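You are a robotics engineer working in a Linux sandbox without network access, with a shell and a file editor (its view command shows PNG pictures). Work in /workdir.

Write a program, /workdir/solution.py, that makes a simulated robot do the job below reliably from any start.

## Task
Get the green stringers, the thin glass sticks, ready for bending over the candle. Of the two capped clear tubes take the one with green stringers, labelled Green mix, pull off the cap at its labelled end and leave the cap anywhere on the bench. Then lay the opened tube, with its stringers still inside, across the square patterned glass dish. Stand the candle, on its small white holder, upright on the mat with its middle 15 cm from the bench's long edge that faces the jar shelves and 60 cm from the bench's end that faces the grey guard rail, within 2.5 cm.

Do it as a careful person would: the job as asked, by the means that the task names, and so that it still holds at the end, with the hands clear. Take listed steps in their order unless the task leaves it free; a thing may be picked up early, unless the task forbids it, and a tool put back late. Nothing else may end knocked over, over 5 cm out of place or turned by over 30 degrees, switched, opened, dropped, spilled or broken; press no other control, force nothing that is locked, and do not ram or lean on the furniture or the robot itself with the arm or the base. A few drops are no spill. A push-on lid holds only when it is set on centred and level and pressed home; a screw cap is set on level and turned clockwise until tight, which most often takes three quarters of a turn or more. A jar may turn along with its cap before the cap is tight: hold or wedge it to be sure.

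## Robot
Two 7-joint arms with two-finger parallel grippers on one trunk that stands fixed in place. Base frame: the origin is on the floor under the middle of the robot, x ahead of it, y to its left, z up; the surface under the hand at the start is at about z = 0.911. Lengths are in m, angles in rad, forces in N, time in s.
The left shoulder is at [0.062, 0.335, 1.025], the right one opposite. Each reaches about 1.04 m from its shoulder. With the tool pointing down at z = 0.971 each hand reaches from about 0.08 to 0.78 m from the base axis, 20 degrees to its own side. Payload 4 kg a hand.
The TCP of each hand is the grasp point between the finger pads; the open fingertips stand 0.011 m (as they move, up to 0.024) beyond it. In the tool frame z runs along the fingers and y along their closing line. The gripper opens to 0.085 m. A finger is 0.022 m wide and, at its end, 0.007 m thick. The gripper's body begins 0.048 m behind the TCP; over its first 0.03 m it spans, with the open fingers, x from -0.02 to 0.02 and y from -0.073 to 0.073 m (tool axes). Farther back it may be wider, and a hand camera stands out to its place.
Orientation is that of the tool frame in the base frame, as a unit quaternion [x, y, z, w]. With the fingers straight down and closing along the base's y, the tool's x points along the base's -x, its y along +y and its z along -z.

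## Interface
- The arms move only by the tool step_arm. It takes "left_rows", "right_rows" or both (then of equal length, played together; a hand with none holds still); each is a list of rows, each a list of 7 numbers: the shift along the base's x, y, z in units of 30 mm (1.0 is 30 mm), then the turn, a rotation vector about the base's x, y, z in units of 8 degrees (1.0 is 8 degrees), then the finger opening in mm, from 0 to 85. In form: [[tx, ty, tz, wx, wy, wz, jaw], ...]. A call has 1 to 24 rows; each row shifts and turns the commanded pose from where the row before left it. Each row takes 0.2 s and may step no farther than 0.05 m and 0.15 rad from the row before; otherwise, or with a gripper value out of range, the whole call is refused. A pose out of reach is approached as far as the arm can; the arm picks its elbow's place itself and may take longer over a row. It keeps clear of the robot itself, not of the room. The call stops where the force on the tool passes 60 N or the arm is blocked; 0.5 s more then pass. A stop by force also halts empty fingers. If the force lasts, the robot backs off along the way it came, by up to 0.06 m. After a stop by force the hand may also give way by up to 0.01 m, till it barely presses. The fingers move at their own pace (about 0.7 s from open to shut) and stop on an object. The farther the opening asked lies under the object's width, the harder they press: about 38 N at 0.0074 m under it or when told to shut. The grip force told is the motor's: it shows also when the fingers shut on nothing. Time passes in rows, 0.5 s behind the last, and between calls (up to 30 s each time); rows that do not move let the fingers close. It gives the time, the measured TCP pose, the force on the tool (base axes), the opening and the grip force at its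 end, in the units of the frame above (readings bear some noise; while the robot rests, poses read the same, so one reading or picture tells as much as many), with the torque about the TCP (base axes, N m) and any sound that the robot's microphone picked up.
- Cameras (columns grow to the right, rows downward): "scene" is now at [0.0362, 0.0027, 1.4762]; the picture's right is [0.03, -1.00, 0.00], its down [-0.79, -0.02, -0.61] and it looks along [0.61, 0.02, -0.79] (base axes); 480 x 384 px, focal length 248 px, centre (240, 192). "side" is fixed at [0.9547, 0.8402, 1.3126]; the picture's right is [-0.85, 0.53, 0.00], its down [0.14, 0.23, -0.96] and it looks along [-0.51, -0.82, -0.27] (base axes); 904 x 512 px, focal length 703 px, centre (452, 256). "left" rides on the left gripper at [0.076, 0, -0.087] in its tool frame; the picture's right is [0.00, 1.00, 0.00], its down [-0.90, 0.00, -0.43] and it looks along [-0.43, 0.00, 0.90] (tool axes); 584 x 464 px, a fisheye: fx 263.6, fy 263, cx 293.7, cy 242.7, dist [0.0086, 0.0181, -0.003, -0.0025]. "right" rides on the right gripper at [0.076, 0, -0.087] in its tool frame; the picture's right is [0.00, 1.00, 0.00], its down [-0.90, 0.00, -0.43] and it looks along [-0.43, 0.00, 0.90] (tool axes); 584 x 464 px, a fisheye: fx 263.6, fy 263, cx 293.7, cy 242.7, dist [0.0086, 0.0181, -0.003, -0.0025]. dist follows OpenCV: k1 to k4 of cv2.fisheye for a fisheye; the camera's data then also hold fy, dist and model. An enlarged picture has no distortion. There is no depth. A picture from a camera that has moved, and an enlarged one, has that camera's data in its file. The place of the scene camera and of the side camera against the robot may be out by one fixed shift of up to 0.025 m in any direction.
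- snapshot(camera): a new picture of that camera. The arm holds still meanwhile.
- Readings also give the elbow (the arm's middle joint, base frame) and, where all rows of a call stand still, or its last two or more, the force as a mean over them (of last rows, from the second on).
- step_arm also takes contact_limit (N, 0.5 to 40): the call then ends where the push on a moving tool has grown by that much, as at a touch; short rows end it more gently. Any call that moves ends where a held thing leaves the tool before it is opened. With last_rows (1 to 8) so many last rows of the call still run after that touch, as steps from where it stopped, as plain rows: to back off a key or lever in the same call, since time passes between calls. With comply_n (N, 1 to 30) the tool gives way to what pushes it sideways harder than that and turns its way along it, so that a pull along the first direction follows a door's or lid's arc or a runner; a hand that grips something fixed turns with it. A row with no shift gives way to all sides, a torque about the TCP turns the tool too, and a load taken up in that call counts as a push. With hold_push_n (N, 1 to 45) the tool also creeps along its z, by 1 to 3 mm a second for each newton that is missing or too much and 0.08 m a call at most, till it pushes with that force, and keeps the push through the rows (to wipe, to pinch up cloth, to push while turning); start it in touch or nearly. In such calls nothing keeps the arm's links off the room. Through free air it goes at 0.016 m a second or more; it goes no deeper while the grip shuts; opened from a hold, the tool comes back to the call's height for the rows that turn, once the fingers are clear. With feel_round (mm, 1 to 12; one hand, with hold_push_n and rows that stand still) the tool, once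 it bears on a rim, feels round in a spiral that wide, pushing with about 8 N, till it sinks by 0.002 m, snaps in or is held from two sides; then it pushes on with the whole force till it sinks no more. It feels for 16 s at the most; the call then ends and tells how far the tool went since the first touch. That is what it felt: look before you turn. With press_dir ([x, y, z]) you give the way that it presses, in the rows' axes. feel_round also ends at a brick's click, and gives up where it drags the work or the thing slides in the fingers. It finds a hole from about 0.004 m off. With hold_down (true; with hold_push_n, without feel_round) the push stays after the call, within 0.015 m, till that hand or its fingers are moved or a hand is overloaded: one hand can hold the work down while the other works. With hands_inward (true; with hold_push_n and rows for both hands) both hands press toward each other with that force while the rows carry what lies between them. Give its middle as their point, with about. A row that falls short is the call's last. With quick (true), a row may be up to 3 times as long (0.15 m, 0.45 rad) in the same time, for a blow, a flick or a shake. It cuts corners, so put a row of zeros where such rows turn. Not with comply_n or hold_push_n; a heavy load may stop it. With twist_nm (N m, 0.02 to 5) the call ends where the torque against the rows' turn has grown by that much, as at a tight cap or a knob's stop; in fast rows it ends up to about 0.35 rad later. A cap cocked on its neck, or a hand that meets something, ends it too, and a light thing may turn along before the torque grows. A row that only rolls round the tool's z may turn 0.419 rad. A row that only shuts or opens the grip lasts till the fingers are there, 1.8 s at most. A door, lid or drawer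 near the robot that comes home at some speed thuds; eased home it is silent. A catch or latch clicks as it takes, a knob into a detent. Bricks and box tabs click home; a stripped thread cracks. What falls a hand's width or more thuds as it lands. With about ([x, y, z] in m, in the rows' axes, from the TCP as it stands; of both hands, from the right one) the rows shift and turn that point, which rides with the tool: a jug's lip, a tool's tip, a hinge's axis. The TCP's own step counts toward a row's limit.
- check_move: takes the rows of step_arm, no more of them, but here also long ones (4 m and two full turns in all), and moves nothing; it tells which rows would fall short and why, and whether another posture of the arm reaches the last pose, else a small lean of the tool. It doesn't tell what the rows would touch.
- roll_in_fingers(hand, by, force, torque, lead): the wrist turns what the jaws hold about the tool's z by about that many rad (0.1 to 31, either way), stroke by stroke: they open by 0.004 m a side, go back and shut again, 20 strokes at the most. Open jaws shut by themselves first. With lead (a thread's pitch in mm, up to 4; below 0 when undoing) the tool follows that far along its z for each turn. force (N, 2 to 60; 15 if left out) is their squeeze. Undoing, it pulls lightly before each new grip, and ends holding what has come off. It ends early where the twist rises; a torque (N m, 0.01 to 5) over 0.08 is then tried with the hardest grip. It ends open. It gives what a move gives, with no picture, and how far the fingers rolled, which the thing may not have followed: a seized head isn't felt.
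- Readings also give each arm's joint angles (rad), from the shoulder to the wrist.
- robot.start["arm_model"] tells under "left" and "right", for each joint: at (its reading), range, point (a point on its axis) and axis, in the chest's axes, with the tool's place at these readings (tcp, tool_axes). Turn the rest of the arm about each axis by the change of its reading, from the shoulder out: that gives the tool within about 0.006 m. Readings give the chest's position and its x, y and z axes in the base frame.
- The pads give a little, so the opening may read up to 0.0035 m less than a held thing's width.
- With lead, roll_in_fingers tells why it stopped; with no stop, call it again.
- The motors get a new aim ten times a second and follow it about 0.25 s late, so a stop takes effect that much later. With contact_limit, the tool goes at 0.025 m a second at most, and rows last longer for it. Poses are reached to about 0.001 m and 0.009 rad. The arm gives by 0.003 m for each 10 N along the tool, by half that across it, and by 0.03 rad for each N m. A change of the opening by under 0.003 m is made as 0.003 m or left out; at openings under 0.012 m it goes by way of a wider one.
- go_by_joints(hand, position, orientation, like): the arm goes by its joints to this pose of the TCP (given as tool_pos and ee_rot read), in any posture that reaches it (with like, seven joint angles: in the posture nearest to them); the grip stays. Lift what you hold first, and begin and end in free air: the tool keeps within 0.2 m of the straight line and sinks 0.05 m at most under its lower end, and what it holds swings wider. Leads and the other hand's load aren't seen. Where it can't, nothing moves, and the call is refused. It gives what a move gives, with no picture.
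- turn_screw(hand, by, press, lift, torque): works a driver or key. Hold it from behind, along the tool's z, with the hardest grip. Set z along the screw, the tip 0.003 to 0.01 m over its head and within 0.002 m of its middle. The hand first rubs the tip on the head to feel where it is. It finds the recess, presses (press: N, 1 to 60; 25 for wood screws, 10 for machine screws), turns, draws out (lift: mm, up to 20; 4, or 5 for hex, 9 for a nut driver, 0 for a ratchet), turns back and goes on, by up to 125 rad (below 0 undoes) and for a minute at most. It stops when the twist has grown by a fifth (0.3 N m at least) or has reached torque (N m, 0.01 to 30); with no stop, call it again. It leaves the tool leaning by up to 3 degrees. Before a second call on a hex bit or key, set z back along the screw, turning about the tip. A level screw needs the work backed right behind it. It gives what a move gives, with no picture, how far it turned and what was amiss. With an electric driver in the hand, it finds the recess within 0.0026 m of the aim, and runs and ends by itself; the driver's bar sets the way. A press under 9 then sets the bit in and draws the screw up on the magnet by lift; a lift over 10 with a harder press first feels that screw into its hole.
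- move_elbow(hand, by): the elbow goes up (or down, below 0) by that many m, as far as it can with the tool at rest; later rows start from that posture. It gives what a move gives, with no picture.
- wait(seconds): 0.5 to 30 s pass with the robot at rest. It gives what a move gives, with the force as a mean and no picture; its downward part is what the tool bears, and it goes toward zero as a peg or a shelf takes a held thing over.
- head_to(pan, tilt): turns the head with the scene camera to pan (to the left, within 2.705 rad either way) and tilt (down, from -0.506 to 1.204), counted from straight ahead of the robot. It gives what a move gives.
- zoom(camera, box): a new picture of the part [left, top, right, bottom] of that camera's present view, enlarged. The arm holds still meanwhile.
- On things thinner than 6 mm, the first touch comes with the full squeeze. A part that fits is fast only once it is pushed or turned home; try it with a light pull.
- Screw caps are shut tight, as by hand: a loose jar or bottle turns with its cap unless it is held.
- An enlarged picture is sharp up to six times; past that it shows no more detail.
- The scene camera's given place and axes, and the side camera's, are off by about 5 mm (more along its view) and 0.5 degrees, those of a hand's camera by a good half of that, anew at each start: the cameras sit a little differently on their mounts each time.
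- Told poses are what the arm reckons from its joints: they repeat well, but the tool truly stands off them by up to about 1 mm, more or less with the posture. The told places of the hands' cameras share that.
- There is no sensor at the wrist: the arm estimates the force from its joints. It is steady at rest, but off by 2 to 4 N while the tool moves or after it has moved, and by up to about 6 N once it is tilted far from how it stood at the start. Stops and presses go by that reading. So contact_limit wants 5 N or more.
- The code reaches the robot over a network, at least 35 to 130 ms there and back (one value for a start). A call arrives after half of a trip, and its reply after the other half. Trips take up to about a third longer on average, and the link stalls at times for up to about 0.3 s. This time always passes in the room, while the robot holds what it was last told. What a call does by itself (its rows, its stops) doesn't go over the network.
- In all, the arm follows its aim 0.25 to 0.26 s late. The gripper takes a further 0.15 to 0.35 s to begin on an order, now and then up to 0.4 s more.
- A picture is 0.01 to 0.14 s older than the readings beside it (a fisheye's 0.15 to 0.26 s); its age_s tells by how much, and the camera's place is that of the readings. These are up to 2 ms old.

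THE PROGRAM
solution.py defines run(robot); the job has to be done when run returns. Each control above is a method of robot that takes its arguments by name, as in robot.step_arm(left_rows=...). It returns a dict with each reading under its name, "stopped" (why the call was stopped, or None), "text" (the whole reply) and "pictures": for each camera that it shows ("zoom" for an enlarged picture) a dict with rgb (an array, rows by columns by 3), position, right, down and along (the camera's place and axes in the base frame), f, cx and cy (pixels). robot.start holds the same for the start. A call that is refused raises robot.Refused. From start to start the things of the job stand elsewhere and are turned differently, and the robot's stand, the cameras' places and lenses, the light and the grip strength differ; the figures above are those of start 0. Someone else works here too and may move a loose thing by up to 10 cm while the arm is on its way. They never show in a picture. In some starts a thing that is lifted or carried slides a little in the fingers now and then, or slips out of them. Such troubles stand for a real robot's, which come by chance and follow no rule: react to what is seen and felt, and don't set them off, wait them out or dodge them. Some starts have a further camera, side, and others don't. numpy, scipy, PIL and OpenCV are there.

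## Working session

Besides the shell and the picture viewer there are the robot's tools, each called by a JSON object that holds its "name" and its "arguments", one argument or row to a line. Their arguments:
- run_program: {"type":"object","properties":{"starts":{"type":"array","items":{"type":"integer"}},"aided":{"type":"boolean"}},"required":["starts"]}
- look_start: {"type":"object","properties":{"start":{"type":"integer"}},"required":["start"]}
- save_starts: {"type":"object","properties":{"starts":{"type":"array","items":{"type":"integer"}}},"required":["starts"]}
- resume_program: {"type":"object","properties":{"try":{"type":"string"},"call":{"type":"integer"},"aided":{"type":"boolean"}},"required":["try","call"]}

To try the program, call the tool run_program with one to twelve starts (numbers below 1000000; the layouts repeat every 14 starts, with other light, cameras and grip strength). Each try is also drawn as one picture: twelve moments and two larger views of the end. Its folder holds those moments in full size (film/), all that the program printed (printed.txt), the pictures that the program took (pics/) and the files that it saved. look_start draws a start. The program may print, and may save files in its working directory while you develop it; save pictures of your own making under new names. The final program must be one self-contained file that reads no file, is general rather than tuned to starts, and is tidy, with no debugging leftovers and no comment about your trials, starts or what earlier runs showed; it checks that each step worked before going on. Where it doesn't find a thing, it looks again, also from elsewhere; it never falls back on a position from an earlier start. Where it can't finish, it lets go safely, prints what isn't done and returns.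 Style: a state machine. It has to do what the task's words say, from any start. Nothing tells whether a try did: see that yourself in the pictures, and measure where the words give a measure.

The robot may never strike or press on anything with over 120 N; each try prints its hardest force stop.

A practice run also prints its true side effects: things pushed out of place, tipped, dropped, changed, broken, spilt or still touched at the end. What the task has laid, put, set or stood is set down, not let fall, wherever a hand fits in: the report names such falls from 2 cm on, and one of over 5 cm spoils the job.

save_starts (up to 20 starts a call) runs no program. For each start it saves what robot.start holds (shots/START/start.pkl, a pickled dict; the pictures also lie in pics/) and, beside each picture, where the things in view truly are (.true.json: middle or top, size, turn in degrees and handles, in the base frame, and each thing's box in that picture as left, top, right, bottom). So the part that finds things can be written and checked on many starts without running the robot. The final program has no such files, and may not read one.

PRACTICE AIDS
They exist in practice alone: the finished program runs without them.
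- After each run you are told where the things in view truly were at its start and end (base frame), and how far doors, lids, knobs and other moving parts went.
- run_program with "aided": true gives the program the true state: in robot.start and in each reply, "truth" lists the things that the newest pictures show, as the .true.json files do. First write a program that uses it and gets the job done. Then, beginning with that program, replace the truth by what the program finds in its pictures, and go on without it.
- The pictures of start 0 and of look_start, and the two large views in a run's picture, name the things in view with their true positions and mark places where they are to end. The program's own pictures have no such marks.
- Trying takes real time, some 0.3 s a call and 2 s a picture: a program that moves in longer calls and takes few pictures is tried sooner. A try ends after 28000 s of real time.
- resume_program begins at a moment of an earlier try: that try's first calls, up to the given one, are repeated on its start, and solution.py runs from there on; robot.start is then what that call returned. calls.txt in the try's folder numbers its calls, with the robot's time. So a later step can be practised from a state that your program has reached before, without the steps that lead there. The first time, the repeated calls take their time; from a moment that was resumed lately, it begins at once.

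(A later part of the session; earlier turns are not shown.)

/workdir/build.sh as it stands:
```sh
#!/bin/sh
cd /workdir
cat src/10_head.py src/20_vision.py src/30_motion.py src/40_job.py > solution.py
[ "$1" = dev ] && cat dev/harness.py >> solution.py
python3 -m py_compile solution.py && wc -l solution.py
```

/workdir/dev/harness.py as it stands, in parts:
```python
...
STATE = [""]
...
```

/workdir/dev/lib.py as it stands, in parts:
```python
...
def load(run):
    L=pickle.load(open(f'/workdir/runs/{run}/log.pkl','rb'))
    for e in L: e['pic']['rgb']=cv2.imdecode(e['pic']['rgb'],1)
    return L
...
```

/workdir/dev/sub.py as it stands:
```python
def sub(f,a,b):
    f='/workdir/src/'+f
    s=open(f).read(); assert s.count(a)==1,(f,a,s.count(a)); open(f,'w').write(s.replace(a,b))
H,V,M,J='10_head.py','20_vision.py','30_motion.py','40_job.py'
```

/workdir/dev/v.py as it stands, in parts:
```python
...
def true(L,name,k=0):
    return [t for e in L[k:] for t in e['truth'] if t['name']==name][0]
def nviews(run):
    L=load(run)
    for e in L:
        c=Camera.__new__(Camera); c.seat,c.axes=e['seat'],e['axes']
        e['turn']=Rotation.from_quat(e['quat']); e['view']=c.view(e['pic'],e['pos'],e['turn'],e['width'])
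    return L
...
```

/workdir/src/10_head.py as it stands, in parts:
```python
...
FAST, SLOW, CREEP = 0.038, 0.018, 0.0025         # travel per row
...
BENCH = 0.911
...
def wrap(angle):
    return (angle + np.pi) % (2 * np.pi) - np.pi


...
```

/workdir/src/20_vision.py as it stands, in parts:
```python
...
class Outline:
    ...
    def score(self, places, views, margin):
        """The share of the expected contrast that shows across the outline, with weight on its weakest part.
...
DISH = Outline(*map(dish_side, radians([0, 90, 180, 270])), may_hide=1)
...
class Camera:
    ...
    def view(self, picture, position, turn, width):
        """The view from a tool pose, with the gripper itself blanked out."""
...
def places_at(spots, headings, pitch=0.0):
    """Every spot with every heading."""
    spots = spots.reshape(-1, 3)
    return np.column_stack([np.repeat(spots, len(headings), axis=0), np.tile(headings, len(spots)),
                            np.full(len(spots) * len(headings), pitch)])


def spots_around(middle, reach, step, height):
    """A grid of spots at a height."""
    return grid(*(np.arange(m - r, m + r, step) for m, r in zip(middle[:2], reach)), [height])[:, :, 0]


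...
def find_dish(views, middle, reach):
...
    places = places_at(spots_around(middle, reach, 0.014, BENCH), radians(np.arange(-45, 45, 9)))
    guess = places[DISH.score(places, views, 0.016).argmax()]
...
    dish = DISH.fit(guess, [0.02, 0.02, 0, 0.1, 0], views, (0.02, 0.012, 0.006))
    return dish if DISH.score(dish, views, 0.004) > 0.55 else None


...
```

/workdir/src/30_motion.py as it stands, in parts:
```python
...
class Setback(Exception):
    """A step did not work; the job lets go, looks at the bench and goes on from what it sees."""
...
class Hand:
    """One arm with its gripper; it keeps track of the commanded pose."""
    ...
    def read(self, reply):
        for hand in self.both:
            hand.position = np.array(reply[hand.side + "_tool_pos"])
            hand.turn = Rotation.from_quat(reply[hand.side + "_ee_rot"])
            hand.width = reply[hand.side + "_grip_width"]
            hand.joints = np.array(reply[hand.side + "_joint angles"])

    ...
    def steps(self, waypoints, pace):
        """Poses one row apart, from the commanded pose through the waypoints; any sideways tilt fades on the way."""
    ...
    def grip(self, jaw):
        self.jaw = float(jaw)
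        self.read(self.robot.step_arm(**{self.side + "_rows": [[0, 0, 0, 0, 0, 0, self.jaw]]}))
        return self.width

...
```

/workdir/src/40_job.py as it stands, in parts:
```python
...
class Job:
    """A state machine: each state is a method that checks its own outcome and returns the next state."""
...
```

View /workdir/pics/m1.png

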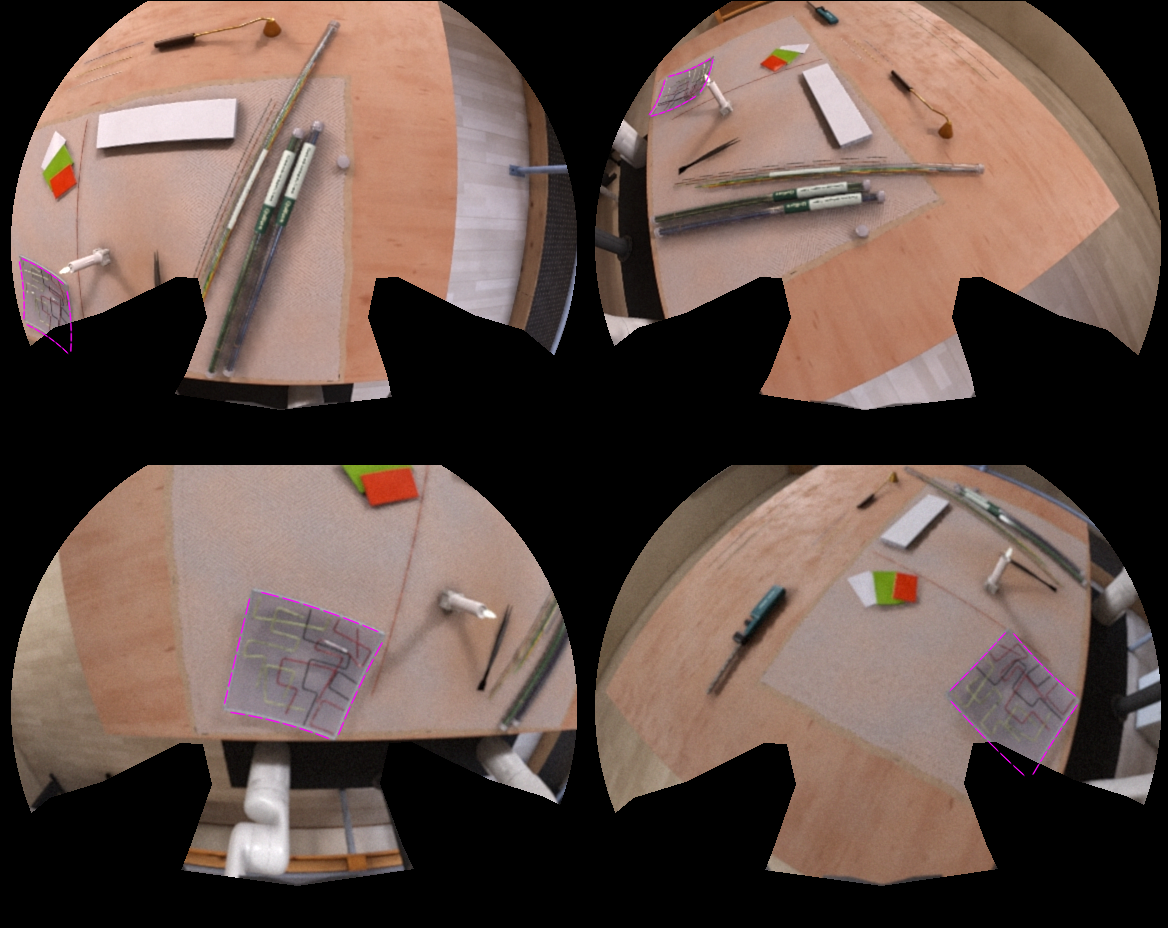

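```bash
cd /workdir && python3 - <<'E'
exec(open('/workdir/dev/sub.py').read())
sub(V,'''    places = places_at(spots_around(middle, reach, 0.014, BENCH), radians(np.arange(-45, 45, 9)))
    guess = places[DISH.score(places, views, 0.016).argmax()]
''','''    """The dish's middle and the heading of a side. Only the nearer views show its rim well enough to judge by."""
    places = places_at(spots_around(middle, reach, 0.014, BENCH), radians(np.arange(-45, 45, 9)))
    guess = places[DISH.score(places, views, 0.016).argmax()]
    distances = np.linalg.norm([view.position - guess[:3] for view in views], axis=1)
    views = [view for view, distance in zip(views, distances) if distance < 1.5 * distances.min()]
''')
E
./build.sh dev
cat > /tmp/a.py <<'E'
exec(open('/workdir/dev/v.py').read())
np.set_printoptions(precision=1,suppress=True,linewidth=170)
import os
WM,WR=np.array([0.52,0.0]),np.array([0.32,0.62])
for r in sorted(os.listdir('/workdir/runs')):
    if not r.startswith(('015',)): continue
    L=nviews(r); t=true(L,'fused glass dish'); d=np.array([*t['centre'][:2],BENCH,radians(t['yaw']),0])
    ks=[k for k,e in enumerate(L) if e['tag']=='survey']
    for grp in (ks[:5],[k for k in ks if k>20][:5]):
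        V=[L[k]['view'] for k in grp]
        places = places_at(spots_around(WM, WR, 0.014, BENCH), radians(np.arange(-45, 45, 9)))
        s=DISH.score(places,V,0.016); far=np.linalg.norm((places-d)[:,:2],axis=1)>0.05
        f=find_dish(V,WM,WR)
        g=places[far][s[far].argmax()]
        print(r,'best %.2f false %.2f'%(s.max(),s[far].max()),np.round(g[:2]*100),1000*(f-d)[:2],np.degrees(wrap(4*(f[3]-d[3]))/4).round(1))
E
python3 /tmp/a.py
```

```text
1071 solution.py
015_start102 best 0.73 false 0.45 [ 26. -62.] [2.  0.6] 0.3
015_start102 best 0.78 false 0.45 [ 28. -62.] [2.2 0.3] 0.2
015_start11 best 0.69 false 0.51 [ 23. -62.] [2.6 1.4] -0.4
015_start11 best 0.70 false 0.50 [ 28. -62.] [2.6 1.3] -0.4
015_start117 best 0.73 false 0.45 [ 20. -61.] [-1.  1.] 0.2
015_start117 best 0.67 false 0.43 [47. 33.] [-0.5  0.8] 0.3
015_start13 best 0.73 false 0.48 [ 20. -62.] [2.2 0.1] -0.2
015_start13 best 0.73 false 0.42 [ 20. -62.] [ 2.6 -0.1] -0.1
015_start22 best 0.79 false 0.42 [ 75. -33.] [-0.3  0.8] -0.3
015_start22 best 0.81 false 0.45 [ 76. -33.] [-0.3  0.6] -0.2
015_start29 best 0.71 false 0.43 [ 24. -62.] [0.9 1.1] 0.2
015_start29 best 0.78 false 0.42 [ 75. -28.] [0.7 1.4] 0.1
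```

{"name": "run_program", "arguments": {
  "starts": [117,23,26,30,32,33,34,35],
  "aided": true
}}

```text
start 117: the program ran to its end; ended at 198 s after 130 calls; force stops 0; side effects: none; picture: runs/017_start117/film.png
truly, at the start (base frame, m): stringer tube middle [0.458, -0.226, 0.921], turned 69.0 degrees; fused glass dish middle [0.478, 0.27, 0.923], turned 1.0 degrees; kiln post middle [0.474, 0.05, 0.92], turned 87.0 degrees; mesh mat top [0.5, 0.01, 0.911], turned 90.0 degrees; candle middle [0.474, 0.052, 0.968], turned 90.0 degrees; tweezers middle [0.407, -0.064, 0.912], turned -6.0 degrees; tweezers arm middle [0.419, -0.065, 0.916], turned to -0.0 degrees (shut 0.0, open 4.0); stringer section middle [0.384, -0.137, 0.914], turned to -0.0 degrees (shut 0.0, open 135.0); stringer section middle [0.325, -0.095, 0.912], turned to -0.0 degrees (shut 0.0, open 135.0); stringer section middle [0.332, -0.092, 0.912], turned to 0.0 degrees (shut 0.0, open 135.0); stringer section middle [0.415, -0.157, 0.914], turned to -0.0 degrees (shut 0.0, open 135.0); stringer bundle middle [0.456, -0.226, 0.92], turned 69.0 degrees; stringer tube middle [0.467, -0.258, 0.921], turned 70.0 degrees; stringer bundle middle [0.466, -0.258, 0.92], turned 70.0 degrees; glass tile middle [0.621, 0.151, 0.915], turned 110.0 degrees; glass tile middle [0.65, 0.168, 0.915], turned 125.0 degrees
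truly, at the end (base frame, m): stringer tube middle [0.479, 0.269, 0.934], turned 91.0 degrees; fused glass dish middle [0.478, 0.27, 0.923], turned 1.0 degrees; kiln post middle [0.373, 0.027, 0.92], turned 102.0 degrees; mesh mat top [0.5, 0.01, 0.911], turned 90.0 degrees; tube cap middle [0.535, -0.427, 0.915], turned -64.0 degrees; tube cap middle [0.621, -0.373, 0.916], turned 90.0 degrees; tube cap middle [0.674, -0.335, 0.921], turned 70.0 degrees; stringer bundle middle [0.479, 0.269, 0.933], turned 91.0 degrees; stringer tube middle [0.658, -0.27, 0.919], turned -116.0 degrees; stringer section middle [0.696, -0.292, 0.915], turned to 0.0 degrees (shut 0.0, open 135.0); stringer section middle [0.661, -0.276, 0.914], turned to 0.0 degrees (shut 0.0, open 135.0); stringer section middle [0.682, -0.283, 0.915], turned to 0.0 degrees (shut 0.0, open 135.0); stringer section middle [0.7, -0.289, 0.915], turned to 0.0 degrees (shut 0.0, open 135.0); stringer section middle [0.717, -0.3, 0.915], turned to 0.0 degrees (shut 0.0, open 135.0); stringer section middle [0.665, -0.272, 0.915], turned to 0.0 degrees (shut 0.0, open 135.0); stringer section middle [0.732, -0.309, 0.915], turned to 0.0 degrees (shut 0.0, open 135.0)
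truly, parts that move: tweezers arm turns from 0 (shut) to 4 (open) degrees: -0 at the start, -0 to -0 on the way, -0 at the end; stringer section turns from 0 (shut) to 135 (open) degrees: -0 at the start, -0 to -0 on the way, -0 at the end; stringer section turns from 0 (shut) to 135 (open) degrees: -0 at the start, -0 to -0 on the way, -0 at the end; stringer section turns from 0 (shut) to 135 (open) degrees: 0 at the start, 0 to 0 on the way, 0 at the end; stringer section turns from 0 (shut) to 135 (open) degrees: -0 at the start, -0 to -0 on the way, -0 at the end; stringer section turns from 0 (shut) to 135 (open) degrees: 0 at the start, 0 to 0 on the way, 0 at the end; stringer section turns from 0 (shut) to 135 (open) degrees: -0 at the start, -0 to -0 on the way, -0 at the end; stringer section turns from 0 (shut) to 135 (open) degrees: -0 at the start, -0 to -0 on the way, -0 at the end
The job is done.
survey take_tube present_tube pull_cap put_cap lay_tube take_candle stand_candle survey

start 23: the program ran to its end; ended at 179 s after 123 calls; force stops 0; side effects: none; picture: runs/017_start23/film.png
truly, at the start (base frame, m): stringer tube middle [0.458, -0.276, 0.921], turned 69.0 degrees; fused glass dish middle [0.394, 0.222, 0.923], turned 141.0 degrees; kiln post middle [0.474, 0.0, 0.92], turned 87.0 degrees; mesh mat top [0.5, -0.04, 0.911], turned 90.0 degrees; candle middle [0.474, 0.002, 0.968], turned 90.0 degrees; stringer tube middle [0.468, -0.308, 0.921], turned 70.0 degrees; stringer bundle middle [0.456, -0.275, 0.92], turned 69.0 degrees; stringer bundle middle [0.466, -0.308, 0.92], turned 70.0 degrees; stringer section middle [0.384, -0.187, 0.914], turned to -0.0 degrees (shut 0.0, open 135.0); stringer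 section middle [0.33, 0.099, 0.912], turned to 0.0 degrees (shut 0.0, open 135.0); stringer section middle [0.325, -0.145, 0.912], turned to -0.0 degrees (shut 0.0, open 135.0); stringer section middle [0.332, -0.142, 0.912], turned to 0.0 degrees (shut 0.0, open 135.0); stringer section middle [0.459, 0.079, 0.912], turned to -0.0 degrees (shut 0.0, open 135.0); stringer section middle [0.491, 0.074, 0.912], turned to -0.0 degrees (shut 0.0, open 135.0); tweezers arm middle [0.419, -0.115, 0.916], turned to -0.0 degrees (shut 0.0, open 4.0); tweezers middle [0.407, -0.114, 0.912], turned -6.0 degrees
truly, at the end (base frame, m): stringer tube middle [0.395, 0.222, 0.934], turned -39.0 degrees; fused glass dish middle [0.394, 0.222, 0.923], turned 141.0 degrees; kiln post middle [0.372, -0.023, 0.92], turned 103.0 degrees; mesh mat top [0.5, -0.04, 0.911], turned 90.0 degrees; tube cap middle [0.503, -0.48, 0.915], turned -66.0 degrees; tube cap middle [0.621, -0.422, 0.916], turned 90.0 degrees; tube cap middle [0.674, -0.385, 0.921], turned 70.0 degrees; stringer tube middle [0.658, -0.319, 0.919], turned -116.0 degrees; stringer bundle middle [0.466, -0.308, 0.92], turned 70.0 degrees; stringer tube middle [0.468, -0.308, 0.921], turned 70.0 degrees; stringer bundle middle [0.395, 0.222, 0.933], turned -39.0 degrees
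truly, parts that move: stringer section turns from 0 (shut) to 135 (open) degrees: -0 at the start, -0 to -0 on the way, -0 at the end; stringer section turns from 0 (shut) to 135 (open) degrees: 0 at the start, 0 to 0 on the way, 0 at the end; stringer section turns from 0 (shut) to 135 (open) degrees: -0 at the start, -0 to -0 on the way, -0 at the end; stringer section turns from 0 (shut) to 135 (open) degrees: 0 at the start, 0 to 0 on the way, 0 at the end; stringer section turns from 0 (shut) to 135 (open) degrees: -0 at the start, -0 to -0 on the way, -0 at the end; stringer section turns from 0 (shut) to 135 (open) degrees: -0 at the start, -0 to -0 on the way, -0 at the end; tweezers arm turns from 0 (shut) to 4 (open) degrees: -0 at the start, -0 to -0 on the way, -0 at the end; stringer section turns from 0 (shut) to 135 (open) degrees: -0 at the start, -0 to -0 on the way, -0 at the end
The job is done.
survey take_tube present_tube pull_cap put_cap lay_tube take_candle stand_candle survey

start 26: the program ran to its end; ended at 184 s after 123 calls; force stops 0; side effects: none; picture: runs/017_start26/film.png
truly, at the start (base frame, m): stringer tube middle [0.458, -0.276, 0.921], turned 69.0 degrees; fused glass dish middle [0.377, 0.258, 0.923], turned -49.0 degrees; kiln post middle [0.474, 0.0, 0.92], turned 87.0 degrees; mesh mat top [0.5, -0.04, 0.911], turned 90.0 degrees; candle middle [0.474, 0.002, 0.968], turned 90.0 degrees; stringer bundle middle [0.456, -0.275, 0.92], turned 69.0 degrees; stringer tube middle [0.468, -0.308, 0.921], turned 70.0 degrees; stringer section middle [0.384, -0.187, 0.914], turned to -0.0 degrees (shut 0.0, open 135.0); stringer bundle middle [0.466, -0.308, 0.92], turned 70.0 degrees; stringer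 section middle [0.33, 0.099, 0.912], turned to 0.0 degrees (shut 0.0, open 135.0); tweezers arm middle [0.419, -0.115, 0.916], turned to -0.0 degrees (shut 0.0, open 4.0); tweezers middle [0.407, -0.114, 0.912], turned -6.0 degrees; stringer section middle [0.624, -0.281, 0.912], turned to -0.0 degrees (shut 0.0, open 135.0); glass tile middle [0.621, 0.101, 0.915], turned 110.0 degrees; stringer section middle [0.647, -0.316, 0.915], turned to 0.0 degrees (shut 0.0, open 135.0); tube cap middle [0.621, -0.422, 0.916], turned 90.0 degrees
truly, at the end (base frame, m): stringer tube middle [0.375, 0.257, 0.934], turned -49.0 degrees; fused glass dish middle [0.377, 0.258, 0.923], turned -49.0 degrees; kiln post middle [0.374, -0.031, 0.92], turned 102.0 degrees; mesh mat top [0.5, -0.04, 0.911], turned 90.0 degrees; tube cap middle [0.621, -0.422, 0.916], turned 90.0 degrees; tube cap middle [0.493, -0.49, 0.915], turned -114.0 degrees; tube cap middle [0.674, -0.385, 0.921], turned 70.0 degrees; stringer tube middle [0.658, -0.319, 0.919], turned -116.0 degrees; stringer section middle [0.682, -0.332, 0.915], turned to 0.0 degrees (shut 0.0, open 135.0); stringer section middle [0.647, -0.316, 0.915], turned to 0.0 degrees (shut 0.0, open 135.0); stringer section middle [0.697, -0.342, 0.915], turned to 0.0 degrees (shut 0.0, open 135.0); stringer section middle [0.7, -0.339, 0.915], turned to 0.0 degrees (shut 0.0, open 135.0); stringer section middle [0.718, -0.349, 0.915], turned to 0.0 degrees (shut 0.0, open 135.0); stringer section middle [0.732, -0.359, 0.915], turned to 0.0 degrees (shut 0.0, open 135.0); stringer section middle [0.722, -0.346, 0.915], turned to 0.0 degrees (shut 0.0, open 135.0); stringer section middle [0.735, -0.356, 0.915], turned to 0.0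 degrees (shut 0.0, open 135.0)
truly, parts that move: stringer section turns from 0 (shut) to 135 (open) degrees: -0 at the start, -0 to -0 on the way, -0 at the end; stringer section turns from 0 (shut) to 135 (open) degrees: 0 at the start, 0 to 0 on the way, 0 at the end; tweezers arm turns from 0 (shut) to 4 (open) degrees: -0 at the start, -0 to -0 on the way, -0 at the end; stringer section turns from 0 (shut) to 135 (open) degrees: -0 at the start, -0 to -0 on the way, -0 at the end; stringer section turns from 0 (shut) to 135 (open) degrees: 0 at the start, 0 to 0 on the way, 0 at the end; stringer section turns from 0 (shut) to 135 (open) degrees: -0 at the start, -0 to -0 on the way, -0 at the end; stringer section turns from 0 (shut) to 135 (open) degrees: 0 at the start, 0 to 0 on the way, 0 at the end; stringer section turns from 0 (shut) to 135 (open) degrees: 0 at the start, 0 to 0 on the way, 0 at the end
The job is done.
survey take_tube present_tube pull_cap put_cap lay_tube take_candle stand_candle survey

start 30: the program ran to its end; ended at 195 s after 129 calls; force stops 0; side effects: none; picture: runs/017_start30/film.png
truly, at the start (base frame, m): stringer tube middle [0.458, -0.276, 0.921], turned 69.0 degrees; fused glass dish middle [0.424, 0.181, 0.923], turned -167.0 degrees; kiln post middle [0.474, 0.0, 0.92], turned 87.0 degrees; mesh mat top [0.5, -0.04, 0.911], turned 90.0 degrees; candle middle [0.474, 0.002, 0.968], turned 90.0 degrees; stringer section middle [0.419, -0.204, 0.914], turned to -0.0 degrees (shut 0.0, open 135.0); stringer section middle [0.401, -0.197, 0.914], turned to 0.0 degrees (shut 0.0, open 135.0); stringer section middle [0.415, -0.207, 0.914], turned to -0.0 degrees (shut 0.0, open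 135.0); stringer section middle [0.436, -0.214, 0.914], turned to 0.0 degrees (shut 0.0, open 135.0); stringer section middle [0.384, -0.187, 0.914], turned to -0.0 degrees (shut 0.0, open 135.0); stringer bundle middle [0.456, -0.276, 0.92], turned 69.0 degrees; stringer section middle [0.33, 0.099, 0.912], turned to 0.0 degrees (shut 0.0, open 135.0); stringer tube middle [0.467, -0.308, 0.921], turned 70.0 degrees; stringer section middle [0.368, -0.159, 0.912], turned to 0.0 degrees (shut 0.0, open 135.0); stringer section middle [0.361, -0.162, 0.912], turned to -0.0 degrees (shut 0.0, open 135.0); stringer bundle middle [0.466, -0.308, 0.92], turned 70.0 degrees
truly, at the end (base frame, m): stringer tube middle [0.424, 0.18, 0.934], turned 103.0 degrees; fused glass dish middle [0.424, 0.181, 0.923], turned -167.0 degrees; kiln post middle [0.371, -0.026, 0.92], turned 103.0 degrees; mesh mat top [0.5, -0.04, 0.911], turned 90.0 degrees; tube cap middle [0.621, -0.423, 0.916], turned 90.0 degrees; tube cap middle [0.494, -0.491, 0.915], turned -65.0 degrees; tube cap middle [0.674, -0.385, 0.921], turned 70.0 degrees; stringer tube middle [0.658, -0.32, 0.919], turned -116.0 degrees; stringer section middle [0.661, -0.326, 0.914], turned to 0.0 degrees (shut 0.0, open 135.0); stringer section middle [0.682, -0.333, 0.915], turned to 0.0 degrees (shut 0.0, open 135.0); stringer section middle [0.696, -0.342, 0.915], turned to 0.0 degrees (shut 0.0, open 135.0); stringer section middle [0.717, -0.35, 0.915], turned to 0.0 degrees (shut 0.0, open 135.0); stringer section middle [0.732, -0.359, 0.915], turned to 0.0 degrees (shut 0.0, open 135.0); stringer section middle [0.722, -0.347, 0.915], turned to 0.0 degrees (shut 0.0, open 135.0); stringer section middle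 [0.735, -0.356, 0.915], turned to 0.0 degrees (shut 0.0, open 135.0); stringer bundle middle [0.466, -0.308, 0.92], turned 70.0 degrees
truly, parts that move: stringer section turns from 0 (shut) to 135 (open) degrees: -0 at the start, -0 to -0 on the way, -0 at the end; stringer section turns from 0 (shut) to 135 (open) degrees: 0 at the start, 0 to 0 on the way, 0 at the end; stringer section turns from 0 (shut) to 135 (open) degrees: -0 at the start, -0 to -0 on the way, -0 at the end; stringer section turns from 0 (shut) to 135 (open) degrees: 0 at the start, 0 to 0 on the way, 0 at the end; stringer section turns from 0 (shut) to 135 (open) degrees: -0 at the start, -0 to -0 on the way, -0 at the end; stringer section turns from 0 (shut) to 135 (open) degrees: 0 at the start, 0 to 0 on the way, 0 at the end; stringer section turns from 0 (shut) to 135 (open) degrees: 0 at the start, 0 to 0 on the way, 0 at the end; stringer section turns from 0 (shut) to 135 (open) degrees: -0 at the start, -0 to -0 on the way, -0 at the end
The job is done.
survey take_tube present_tube pull_cap put_cap lay_tube take_candle stand_candle survey

start 32: the program ran to its end; ended at 186 s after 130 calls; force stops 0; side effects: none; picture: runs/017_start32/film.png
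truly, at the start (base frame, m): stringer tube middle [0.508, -0.226, 0.921], turned 69.0 degrees; fused glass dish middle [0.423, 0.284, 0.923], turned -90.0 degrees; kiln post middle [0.524, 0.05, 0.92], turned 87.0 degrees; mesh mat top [0.55, 0.01, 0.911], turned 90.0 degrees; candle middle [0.524, 0.052, 0.968], turned 90.0 degrees; tweezers middle [0.457, -0.064, 0.912], turned -6.0 degrees; tweezers arm middle [0.469, -0.065, 0.916], turned to -0.0 degrees (shut 0.0, open 4.0); stringer bundle middle [0.506, -0.225, 0.92], turned 69.0 degrees; stringer tube middle [0.518, -0.258, 0.921], turned 70.0 degrees; stringer bundle middle [0.516, -0.257, 0.92], turned 70.0 degrees; glass tile middle [0.671, 0.151, 0.915], turned 110.0 degrees; glass tile middle [0.7, 0.169, 0.915], turned 125.0 degrees
truly, at the end (base frame, m): stringer tube middle [0.425, 0.284, 0.934], turned 90.0 degrees; fused glass dish middle [0.423, 0.284, 0.923], turned -90.0 degrees; kiln post middle [0.424, 0.024, 0.92], turned 102.0 degrees; mesh mat top [0.55, 0.01, 0.911], turned 90.0 degrees; tube cap middle [0.555, -0.425, 0.915], turned -62.0 degrees; tube cap middle [0.671, -0.372, 0.916], turned 90.0 degrees; stringer bundle middle [0.424, 0.284, 0.933], turned 90.0 degrees; tube cap middle [0.724, -0.335, 0.921], turned 70.0 degrees; stringer bundle middle [0.516, -0.257, 0.92], turned 70.0 degrees; stringer tube middle [0.518, -0.258, 0.921], turned 70.0 degrees; stringer tube middle [0.708, -0.269, 0.919], turned -116.0 degrees; stringer section middle [0.711, -0.275, 0.914], turned to 0.0 degrees (shut 0.0, open 135.0); stringer section middle [0.747, -0.292, 0.915], turned to 0.0 degrees (shut 0.0, open 135.0); stringer section middle [0.737, -0.28, 0.914], turned to 0.0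 degrees (shut 0.0, open 135.0); stringer section middle [0.75, -0.289, 0.915], turned to 0.0 degrees (shut 0.0, open 135.0); stringer section middle [0.768, -0.299, 0.915], turned to 0.0 degrees (shut 0.0, open 135.0)
truly, parts that move: tweezers arm turns from 0 (shut) to 4 (open) degrees: -0 at the start, -0 to -0 on the way, -0 at the end; stringer section turns from 0 (shut) to 135 (open) degrees: 0 at the start, 0 to 0 on the way, 0 at the end; stringer section turns from 0 (shut) to 135 (open) degrees: 0 at the start, 0 to 0 on the way, 0 at the end; stringer section turns from 0 (shut) to 135 (open) degrees: 0 at the start, 0 to 0 on the way, 0 at the end; stringer section turns from 0 (shut) to 135 (open) degrees: -0 at the start, -0 to -0 on the way, -0 at the end; stringer section turns from 0 (shut) to 135 (open) degrees: -0 at the start, -0 to -0 on the way, -0 at the end; stringer section turns from 0 (shut) to 135 (open) degrees: -0 at the start, -0 to -0 on the way, -0 at the end; stringer section turns from 0 (shut) to 135 (open) degrees: -0 at the start, -0 to -0 on the way, -0 at the end
The job is done.
survey take_tube present_tube pull_cap put_cap lay_tube take_candle stand_candle survey

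start 33: the program ran to its end; ended at 192 s after 129 calls; force stops 0; side effects: none; picture: runs/017_start33/film.png
truly, at the start (base frame, m): stringer tube middle [0.458, -0.226, 0.921], turned 69.0 degrees; fused glass dish middle [0.478, 0.27, 0.923], turned 1.0 degrees; kiln post middle [0.474, 0.05, 0.92], turned 87.0 degrees; mesh mat top [0.5, 0.01, 0.911], turned 90.0 degrees; candle middle [0.474, 0.052, 0.968], turned 90.0 degrees; stringer bundle middle [0.456, -0.225, 0.92], turned 69.0 degrees; stringer tube middle [0.468, -0.258, 0.921], turned 70.0 degrees; tweezers middle [0.407, -0.064, 0.912], turned -6.0 degrees; tweezers arm middle [0.419, -0.065, 0.916], turned to -0.0 degrees (shut 0.0, open 4.0); stringer bundle middle [0.466, -0.258, 0.92], turned 70.0 degrees; stringer section middle [0.595, -0.238, 0.915], turned to 0.0 degrees (shut 0.0, open 135.0); stringer section middle [0.611, -0.234, 0.912], turned to -0.0 degrees (shut 0.0, open 135.0); thick glass stringer middle [0.617, -0.246, 0.914], turned 154.0 degrees; glass tile middle [0.621, 0.151, 0.915], turned 110.0 degrees; stringer section middle [0.626, -0.258, 0.914], turned to 0.0 degrees (shut 0.0, open 135.0); stringer section middle [0.63, -0.255, 0.915], turned to 0.0 degrees (shut 0.0, open 135.0)
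truly, at the end (base frame, m): stringer tube middle [0.479, 0.27, 0.934], turned 92.0 degrees; fused glass dish middle [0.478, 0.27, 0.923], turned 1.0 degrees; kiln post middle [0.375, 0.023, 0.92], turned 101.0 degrees; mesh mat top [0.5, 0.01, 0.911], turned 90.0 degrees; tube cap middle [0.528, -0.43, 0.915], turned -65.0 degrees; tube cap middle [0.621, -0.372, 0.916], turned 90.0 degrees; tube cap middle [0.674, -0.335, 0.921], turned 70.0 degrees; stringer bundle middle [0.479, 0.27, 0.933], turned 92.0 degrees; stringer tube middle [0.658, -0.269, 0.919], turned -116.0 degrees; stringer section middle [0.697, -0.292, 0.915], turned to 0.0 degrees (shut 0.0, open 135.0); stringer section middle [0.661, -0.275, 0.914], turned to 0.0 degrees (shut 0.0, open 135.0); stringer section middle [0.682, -0.282, 0.915], turned to 0.0 degrees (shut 0.0, open 135.0); stringer section middle [0.7, -0.289, 0.915], turned to 0.0 degrees (shut 0.0, open 135.0); stringer section middle [0.718, -0.299, 0.915], turned to 0.0 degrees (shut 0.0, open 135.0); stringer section middle [0.665, -0.272, 0.915], turned to 0.0 degrees (shut 0.0, open 135.0); stringer section middle [0.732, -0.309, 0.915], turned to 0.0 degrees (shut 0.0, open 135.0)
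truly, parts that move: tweezers arm turns from 0 (shut) to 4 (open) degrees: -0 at the start, -0 to -0 on the way, -0 at the end; stringer section turns from 0 (shut) to 135 (open) degrees: 0 at the start, 0 to 0 on the way, 0 at the end; stringer section turns from 0 (shut) to 135 (open) degrees: -0 at the start, -0 to -0 on the way, -0 at the end; stringer section turns from 0 (shut) to 135 (open) degrees: 0 at the start, 0 to 0 on the way, 0 at the end; stringer section turns from 0 (shut) to 135 (open) degrees: 0 at the start, 0 to 0 on the way, 0 at the end; stringer section turns from 0 (shut) to 135 (open) degrees: -0 at the start, -0 to -0 on the way, -0 at the end; stringer section turns from 0 (shut) to 135 (open) degrees: -0 at the start, -0 to -0 on the way, -0 at the end; stringer section turns from 0 (shut) to 135 (open) degrees: -0 at the start, -0 to -0 on the way, -0 at the end
The job is done.
survey take_tube present_tube pull_cap put_cap lay_tube take_candle stand_candle survey

start 34: the program ran to its end; ended at 195 s after 129 calls; force stops 0; side effects: none; picture: runs/017_start34/film.png
truly, at the start (base frame, m): stringer tube middle [0.458, -0.226, 0.921], turned 69.0 degrees; fused glass dish middle [0.437, 0.309, 0.923], turned 1.0 degrees; kiln post middle [0.474, 0.05, 0.92], turned 87.0 degrees; mesh mat top [0.5, 0.01, 0.911], turned 90.0 degrees; candle middle [0.474, 0.052, 0.968], turned 90.0 degrees; stringer section middle [0.384, -0.137, 0.914], turned to -0.0 degrees (shut 0.0, open 135.0); stringer section middle [0.325, -0.095, 0.912], turned to -0.0 degrees (shut 0.0, open 135.0); stringer section middle [0.332, -0.092, 0.912], turned to 0.0 degrees (shut 0.0, open 135.0); tweezers middle [0.407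, -0.064, 0.912], turned -6.0 degrees; tweezers arm middle [0.419, -0.065, 0.916], turned to -0.0 degrees (shut 0.0, open 4.0); stringer bundle middle [0.456, -0.226, 0.92], turned 69.0 degrees; stringer tube middle [0.467, -0.258, 0.921], turned 70.0 degrees; stringer bundle middle [0.466, -0.258, 0.92], turned 70.0 degrees; glass tile middle [0.621, 0.151, 0.915], turned 110.0 degrees; glass tile middle [0.65, 0.168, 0.915], turned 125.0 degrees; stringer section middle [0.66, -0.248, 0.912], turned to 0.0 degrees (shut 0.0, open 135.0)
truly, at the end (base frame, m): stringer tube middle [0.436, 0.31, 0.934], turned 91.0 degrees; fused glass dish middle [0.437, 0.309, 0.923], turned 1.0 degrees; kiln post middle [0.37, 0.027, 0.92], turned 101.0 degrees; mesh mat top [0.5, 0.01, 0.911], turned 90.0 degrees; tube cap middle [0.53, -0.427, 0.915], turned -66.0 degrees; tube cap middle [0.621, -0.373, 0.916], turned 90.0 degrees; stringer bundle middle [0.437, 0.31, 0.933], turned 91.0 degrees; tube cap middle [0.674, -0.335, 0.921], turned 70.0 degrees; stringer tube middle [0.658, -0.27, 0.919], turned -116.0 degrees; stringer section middle [0.696, -0.292, 0.915], turned to 0.0 degrees (shut 0.0, open 135.0); stringer section middle [0.661, -0.276, 0.914], turned to 0.0 degrees (shut 0.0, open 135.0); stringer section middle [0.682, -0.283, 0.915], turned to 0.0 degrees (shut 0.0, open 135.0); stringer section middle [0.717, -0.3, 0.915], turned to 0.0 degrees (shut 0.0, open 135.0); stringer section middle [0.732, -0.309, 0.915], turned to 0.0 degrees (shut 0.0, open 135.0); stringer section middle [0.687, -0.28, 0.914], turned to 0.0 degrees (shut 0.0, open 135.0); stringer section middle [0.735, -0.306, 0.915], turned to 0.0 degrees (shut 0.0, open 135.0)
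truly, parts that move: stringer section turns from 0 (shut) to 135 (open) degrees: -0 at the start, -0 to -0 on the way, -0 at the end; stringer section turns from 0 (shut) to 135 (open) degrees: -0 at the start, -0 to -0 on the way, -0 at the end; stringer section turns from 0 (shut) to 135 (open) degrees: 0 at the start, 0 to 0 on the way, 0 at the end; tweezers arm turns from 0 (shut) to 4 (open) degrees: -0 at the start, -0 to -0 on the way, -0 at the end; stringer section turns from 0 (shut) to 135 (open) degrees: 0 at the start, 0 to 0 on the way, 0 at the end; stringer section turns from 0 (shut) to 135 (open) degrees: -0 at the start, -0 to -0 on the way, -0 at the end; stringer section turns from 0 (shut) to 135 (open) degrees: -0 at the start, -0 to -0 on the way, -0 at the end; stringer section turns from 0 (shut) to 135 (open) degrees: -0 at the start, -0 to -0 on the way, -0 at the end
The job is done.
survey take_tube present_tube pull_cap put_cap lay_tube take_candle stand_candle survey

start 35: the program ran to its end; ended at 180 s after 127 calls; force stops 0; side effects: none; picture: runs/017_start35/film.png
truly, at the start (base frame, m): stringer tube middle [0.458, -0.176, 0.921], turned 69.0 degrees; fused glass dish middle [0.443, 0.38, 0.923], turned 165.0 degrees; kiln post middle [0.474, 0.1, 0.92], turned 87.0 degrees; mesh mat top [0.5, 0.06, 0.911], turned 90.0 degrees; stringer tube middle [0.467, -0.208, 0.921], turned 70.0 degrees; stringer bundle middle [0.456, -0.176, 0.92], turned 69.0 degrees; stringer bundle middle [0.466, -0.208, 0.92], turned 70.0 degrees; candle middle [0.474, 0.102, 0.968], turned 90.0 degrees; stringer section middle [0.415, -0.107, 0.914], turned to -0.0 degrees (shut 0.0, open 135.0); stringer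 section middle [0.419, -0.104, 0.914], turned to -0.0 degrees (shut 0.0, open 135.0); stringer section middle [0.401, -0.097, 0.914], turned to 0.0 degrees (shut 0.0, open 135.0); stringer section middle [0.384, -0.087, 0.914], turned to -0.0 degrees (shut 0.0, open 135.0); stringer section middle [0.362, 0.194, 0.912], turned to 0.0 degrees (shut 0.0, open 135.0); stringer section middle [0.33, 0.199, 0.912], turned to 0.0 degrees (shut 0.0, open 135.0); stringer section middle [0.394, 0.189, 0.912], turned to -0.0 degrees (shut 0.0, open 135.0); stringer section middle [0.361, -0.062, 0.912], turned to -0.0 degrees (shut 0.0, open 135.0)
truly, at the end (base frame, m): stringer tube middle [0.442, 0.377, 0.934], turned -15.0 degrees; fused glass dish middle [0.443, 0.38, 0.923], turned 165.0 degrees; kiln post middle [0.376, 0.073, 0.92], turned 102.0 degrees; mesh mat top [0.5, 0.06, 0.911], turned 90.0 degrees; stringer bundle middle [0.442, 0.376, 0.933], turned -15.0 degrees; tube cap middle [0.548, -0.392, 0.915], turned -69.0 degrees; tube cap middle [0.621, -0.323, 0.916], turned 90.0 degrees; tube cap middle [0.674, -0.285, 0.921], turned 70.0 degrees; stringer section middle [0.696, -0.242, 0.915], turned to 0.0 degrees (shut 0.0, open 135.0); stringer tube middle [0.658, -0.22, 0.919], turned -116.0 degrees; stringer section middle [0.732, -0.259, 0.915], turned to 0.0 degrees (shut 0.0, open 135.0); stringer section middle [0.717, -0.25, 0.915], turned to 0.0 degrees (shut 0.0, open 135.0); stringer section middle [0.682, -0.233, 0.915], turned to 0.0 degrees (shut 0.0, open 135.0); stringer section middle [0.7, -0.239, 0.915], turned to 0.0 degrees (shut 0.0, open 135.0); stringer section middle [0.735, -0.256, 0.915], turned to 0.0 degrees (shut 0.0, open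 135.0); stringer section middle [0.752, -0.266, 0.915], turned to 0.0 degrees (shut 0.0, open 135.0)
truly, parts that move: stringer section turns from 0 (shut) to 135 (open) degrees: -0 at the start, -0 to -0 on the way, -0 at the end; stringer section turns from 0 (shut) to 135 (open) degrees: -0 at the start, -0 to -0 on the way, -0 at the end; stringer section turns from 0 (shut) to 135 (open) degrees: 0 at the start, 0 to 0 on the way, 0 at the end; stringer section turns from 0 (shut) to 135 (open) degrees: -0 at the start, -0 to -0 on the way, -0 at the end; stringer section turns from 0 (shut) to 135 (open) degrees: 0 at the start, 0 to 0 on the way, 0 at the end; stringer section turns from 0 (shut) to 135 (open) degrees: 0 at the start, 0 to 0 on the way, 0 at the end; stringer section turns from 0 (shut) to 135 (open) degrees: -0 at the start, -0 to -0 on the way, -0 at the end; stringer section turns from 0 (shut) to 135 (open) degrees: -0 at the start, -0 to -0 on the way, -0 at the end
The job is done.
survey take_tube present_tube pull_cap put_cap lay_tube take_candle stand_candle survey
```

```bash
cd /workdir && python3 - <<'E'
import pickle,glob,numpy as np
for r in sorted(glob.glob('/workdir/runs/017*')):
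    T,N=pickle.load(open(r+'/trace.pkl','rb')); C=pickle.load(open(r+'/calls.pkl','rb'))
    print(r[-8:],[(n[0][:5],int(n[3][0]),n[3][1][2]) for n in N if n[2]=='feel'][2:],[c['args']['contact_limit'] for c in C if 'contact_limit' in c['args']],[n[3] for n in N if n[2]=='grip' and n[0]=='take_candle'], max(abs(c['reply']['right_joint angles'][6]) for c in C if c['state'] in('take_candle','stand_candle') and 'right_joint angles' in c['reply']))
E
cat > dev/faults.py <<'E'


DISHES = {1: (0.477, 0.306), 2: (0.424, 0.181), 4: (0.423, 0.284), 5: (0.478, 0.27), 6: (0.437, 0.309), 7: (0.443, 0.38),
          8: (0.499, 0.271), 9: (0.394, 0.222), 11: (0.402, 0.252), 12: (0.377, 0.258), 13: (0.36, 0.266)}
FAULT, COUNT = [None], {}
_move = Hand.move
def _faulty_move(self, *w, **k):
    key = (STATE[0], self.side); COUNT[key] = COUNT.get(key, 0) + 1
    f = FAULT[0]
    if f and f[0] == "drop" and (f[1], f[2], f[3]) == (*key, COUNT[key]):
        if f[4] > 0:
            poses, _ = self.steps(w, k.get("pace", FAST))
            _move(self, *poses[1:max(2, int(f[4] * len(poses)))], **k)
        self.grip(self.width * 1000 + 14); self.robot.wait(seconds=0.5); self.grip(0)
        print("FAULT: dropped", f, self.position, self.width)
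        raise Setback("injected slip")
    return _move(self, *w, **k)
Hand.move = _faulty_move
_survey = Job.survey
def _faulty_survey(self):
    r = _survey(self); f = FAULT[0]
    if f and f[0] == "belief":
        FAULT[0] = None
        for name, d in f[1].items(): getattr(self, name)[:2] += d
    return r
_faulty_survey.__name__ = "survey"; Job.survey = _faulty_survey
_run = run
def run(robot):
    d = [t for t in robot.start["truth"] if t["name"] == "fused glass dish"][0]["centre"][:2]
    FAULT[0] = PLAN.get(min(DISHES, key=lambda k: np.linalg.norm(np.subtract(DISHES[k], d))))
    _run(robot)
E
cat > dev/plan.py <<'E'
PLAN = {1: ("drop", "pull_cap", "right", 1, 0), 2: ("drop", "lay_tube", "left", 1, 0), 4: ("drop", "lay_tube", "left", 2, 0),
        5: ("drop", "present_tube", "left", 1, 0.5), 6: ("drop", "stand_candle", "right", 2, 0.5),
        7: ("belief", {"tube": (0.03, 0.07), "dish": (0.05, -0.07), "candle": (0.05, 0.06)})}
E
cat > build.sh <<'E'
#!/bin/sh
cd /workdir
cat src/10_head.py src/20_vision.py src/30_motion.py src/40_job.py > solution.py
[ -n "$1" ] && cat dev/harness.py >> solution.py
[ "$1" = faults ] && cat dev/faults.py dev/plan.py >> solution.py
python3 -m py_compile solution.py && wc -l solution.py
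E
./build.sh faults
```

```text
start117 [('put_c', 1, -0.0007), ('lay_t', 1, 0.0008), ('stand', 1, 0.0064)] [6, 6, 6, 6, 6, 12] [0.0275] 2.656
_start23 [('put_c', 1, -0.0), ('lay_t', 1, -0.0001), ('stand', 1, 0.0001)] [6, 6, 6, 6, 6] [0.0276] 2.623
_start26 [('put_c', 1, 0.0007), ('lay_t', 1, 0.0018), ('stand', 1, -0.0019)] [6, 6, 6, 6, 6] [0.0277] 2.597
_start30 [('put_c', 1, 0.0001), ('lay_t', 1, 0.0001), ('stand', 1, -0.0001)] [6, 6, 6, 6, 6] [0.0275] 2.608
_start32 [('put_c', 1, -0.0003), ('lay_t', 1, 0.0019), ('stand', 1, -0.0004)] [6, 6, 12, 6, 6, 6] [0.0276] 2.477
_start33 [('put_c', 1, -0.0), ('lay_t', 1, -0.0009), ('stand', 1, -0.0011)] [6, 6, 6, 6, 6] [0.0277] 2.674
_start34 [('put_c', 1, -0.0002), ('lay_t', 1, -0.0012), ('stand', 1, -0.0)] [6, 6, 6, 6, 6] [0.0275] 2.663
_start35 [('lay_t', 1, -0.001), ('stand', 1, 0.0004)] [6, 12, 6, 6, 6] [0.0275] 2.7
1105 solution.py
```

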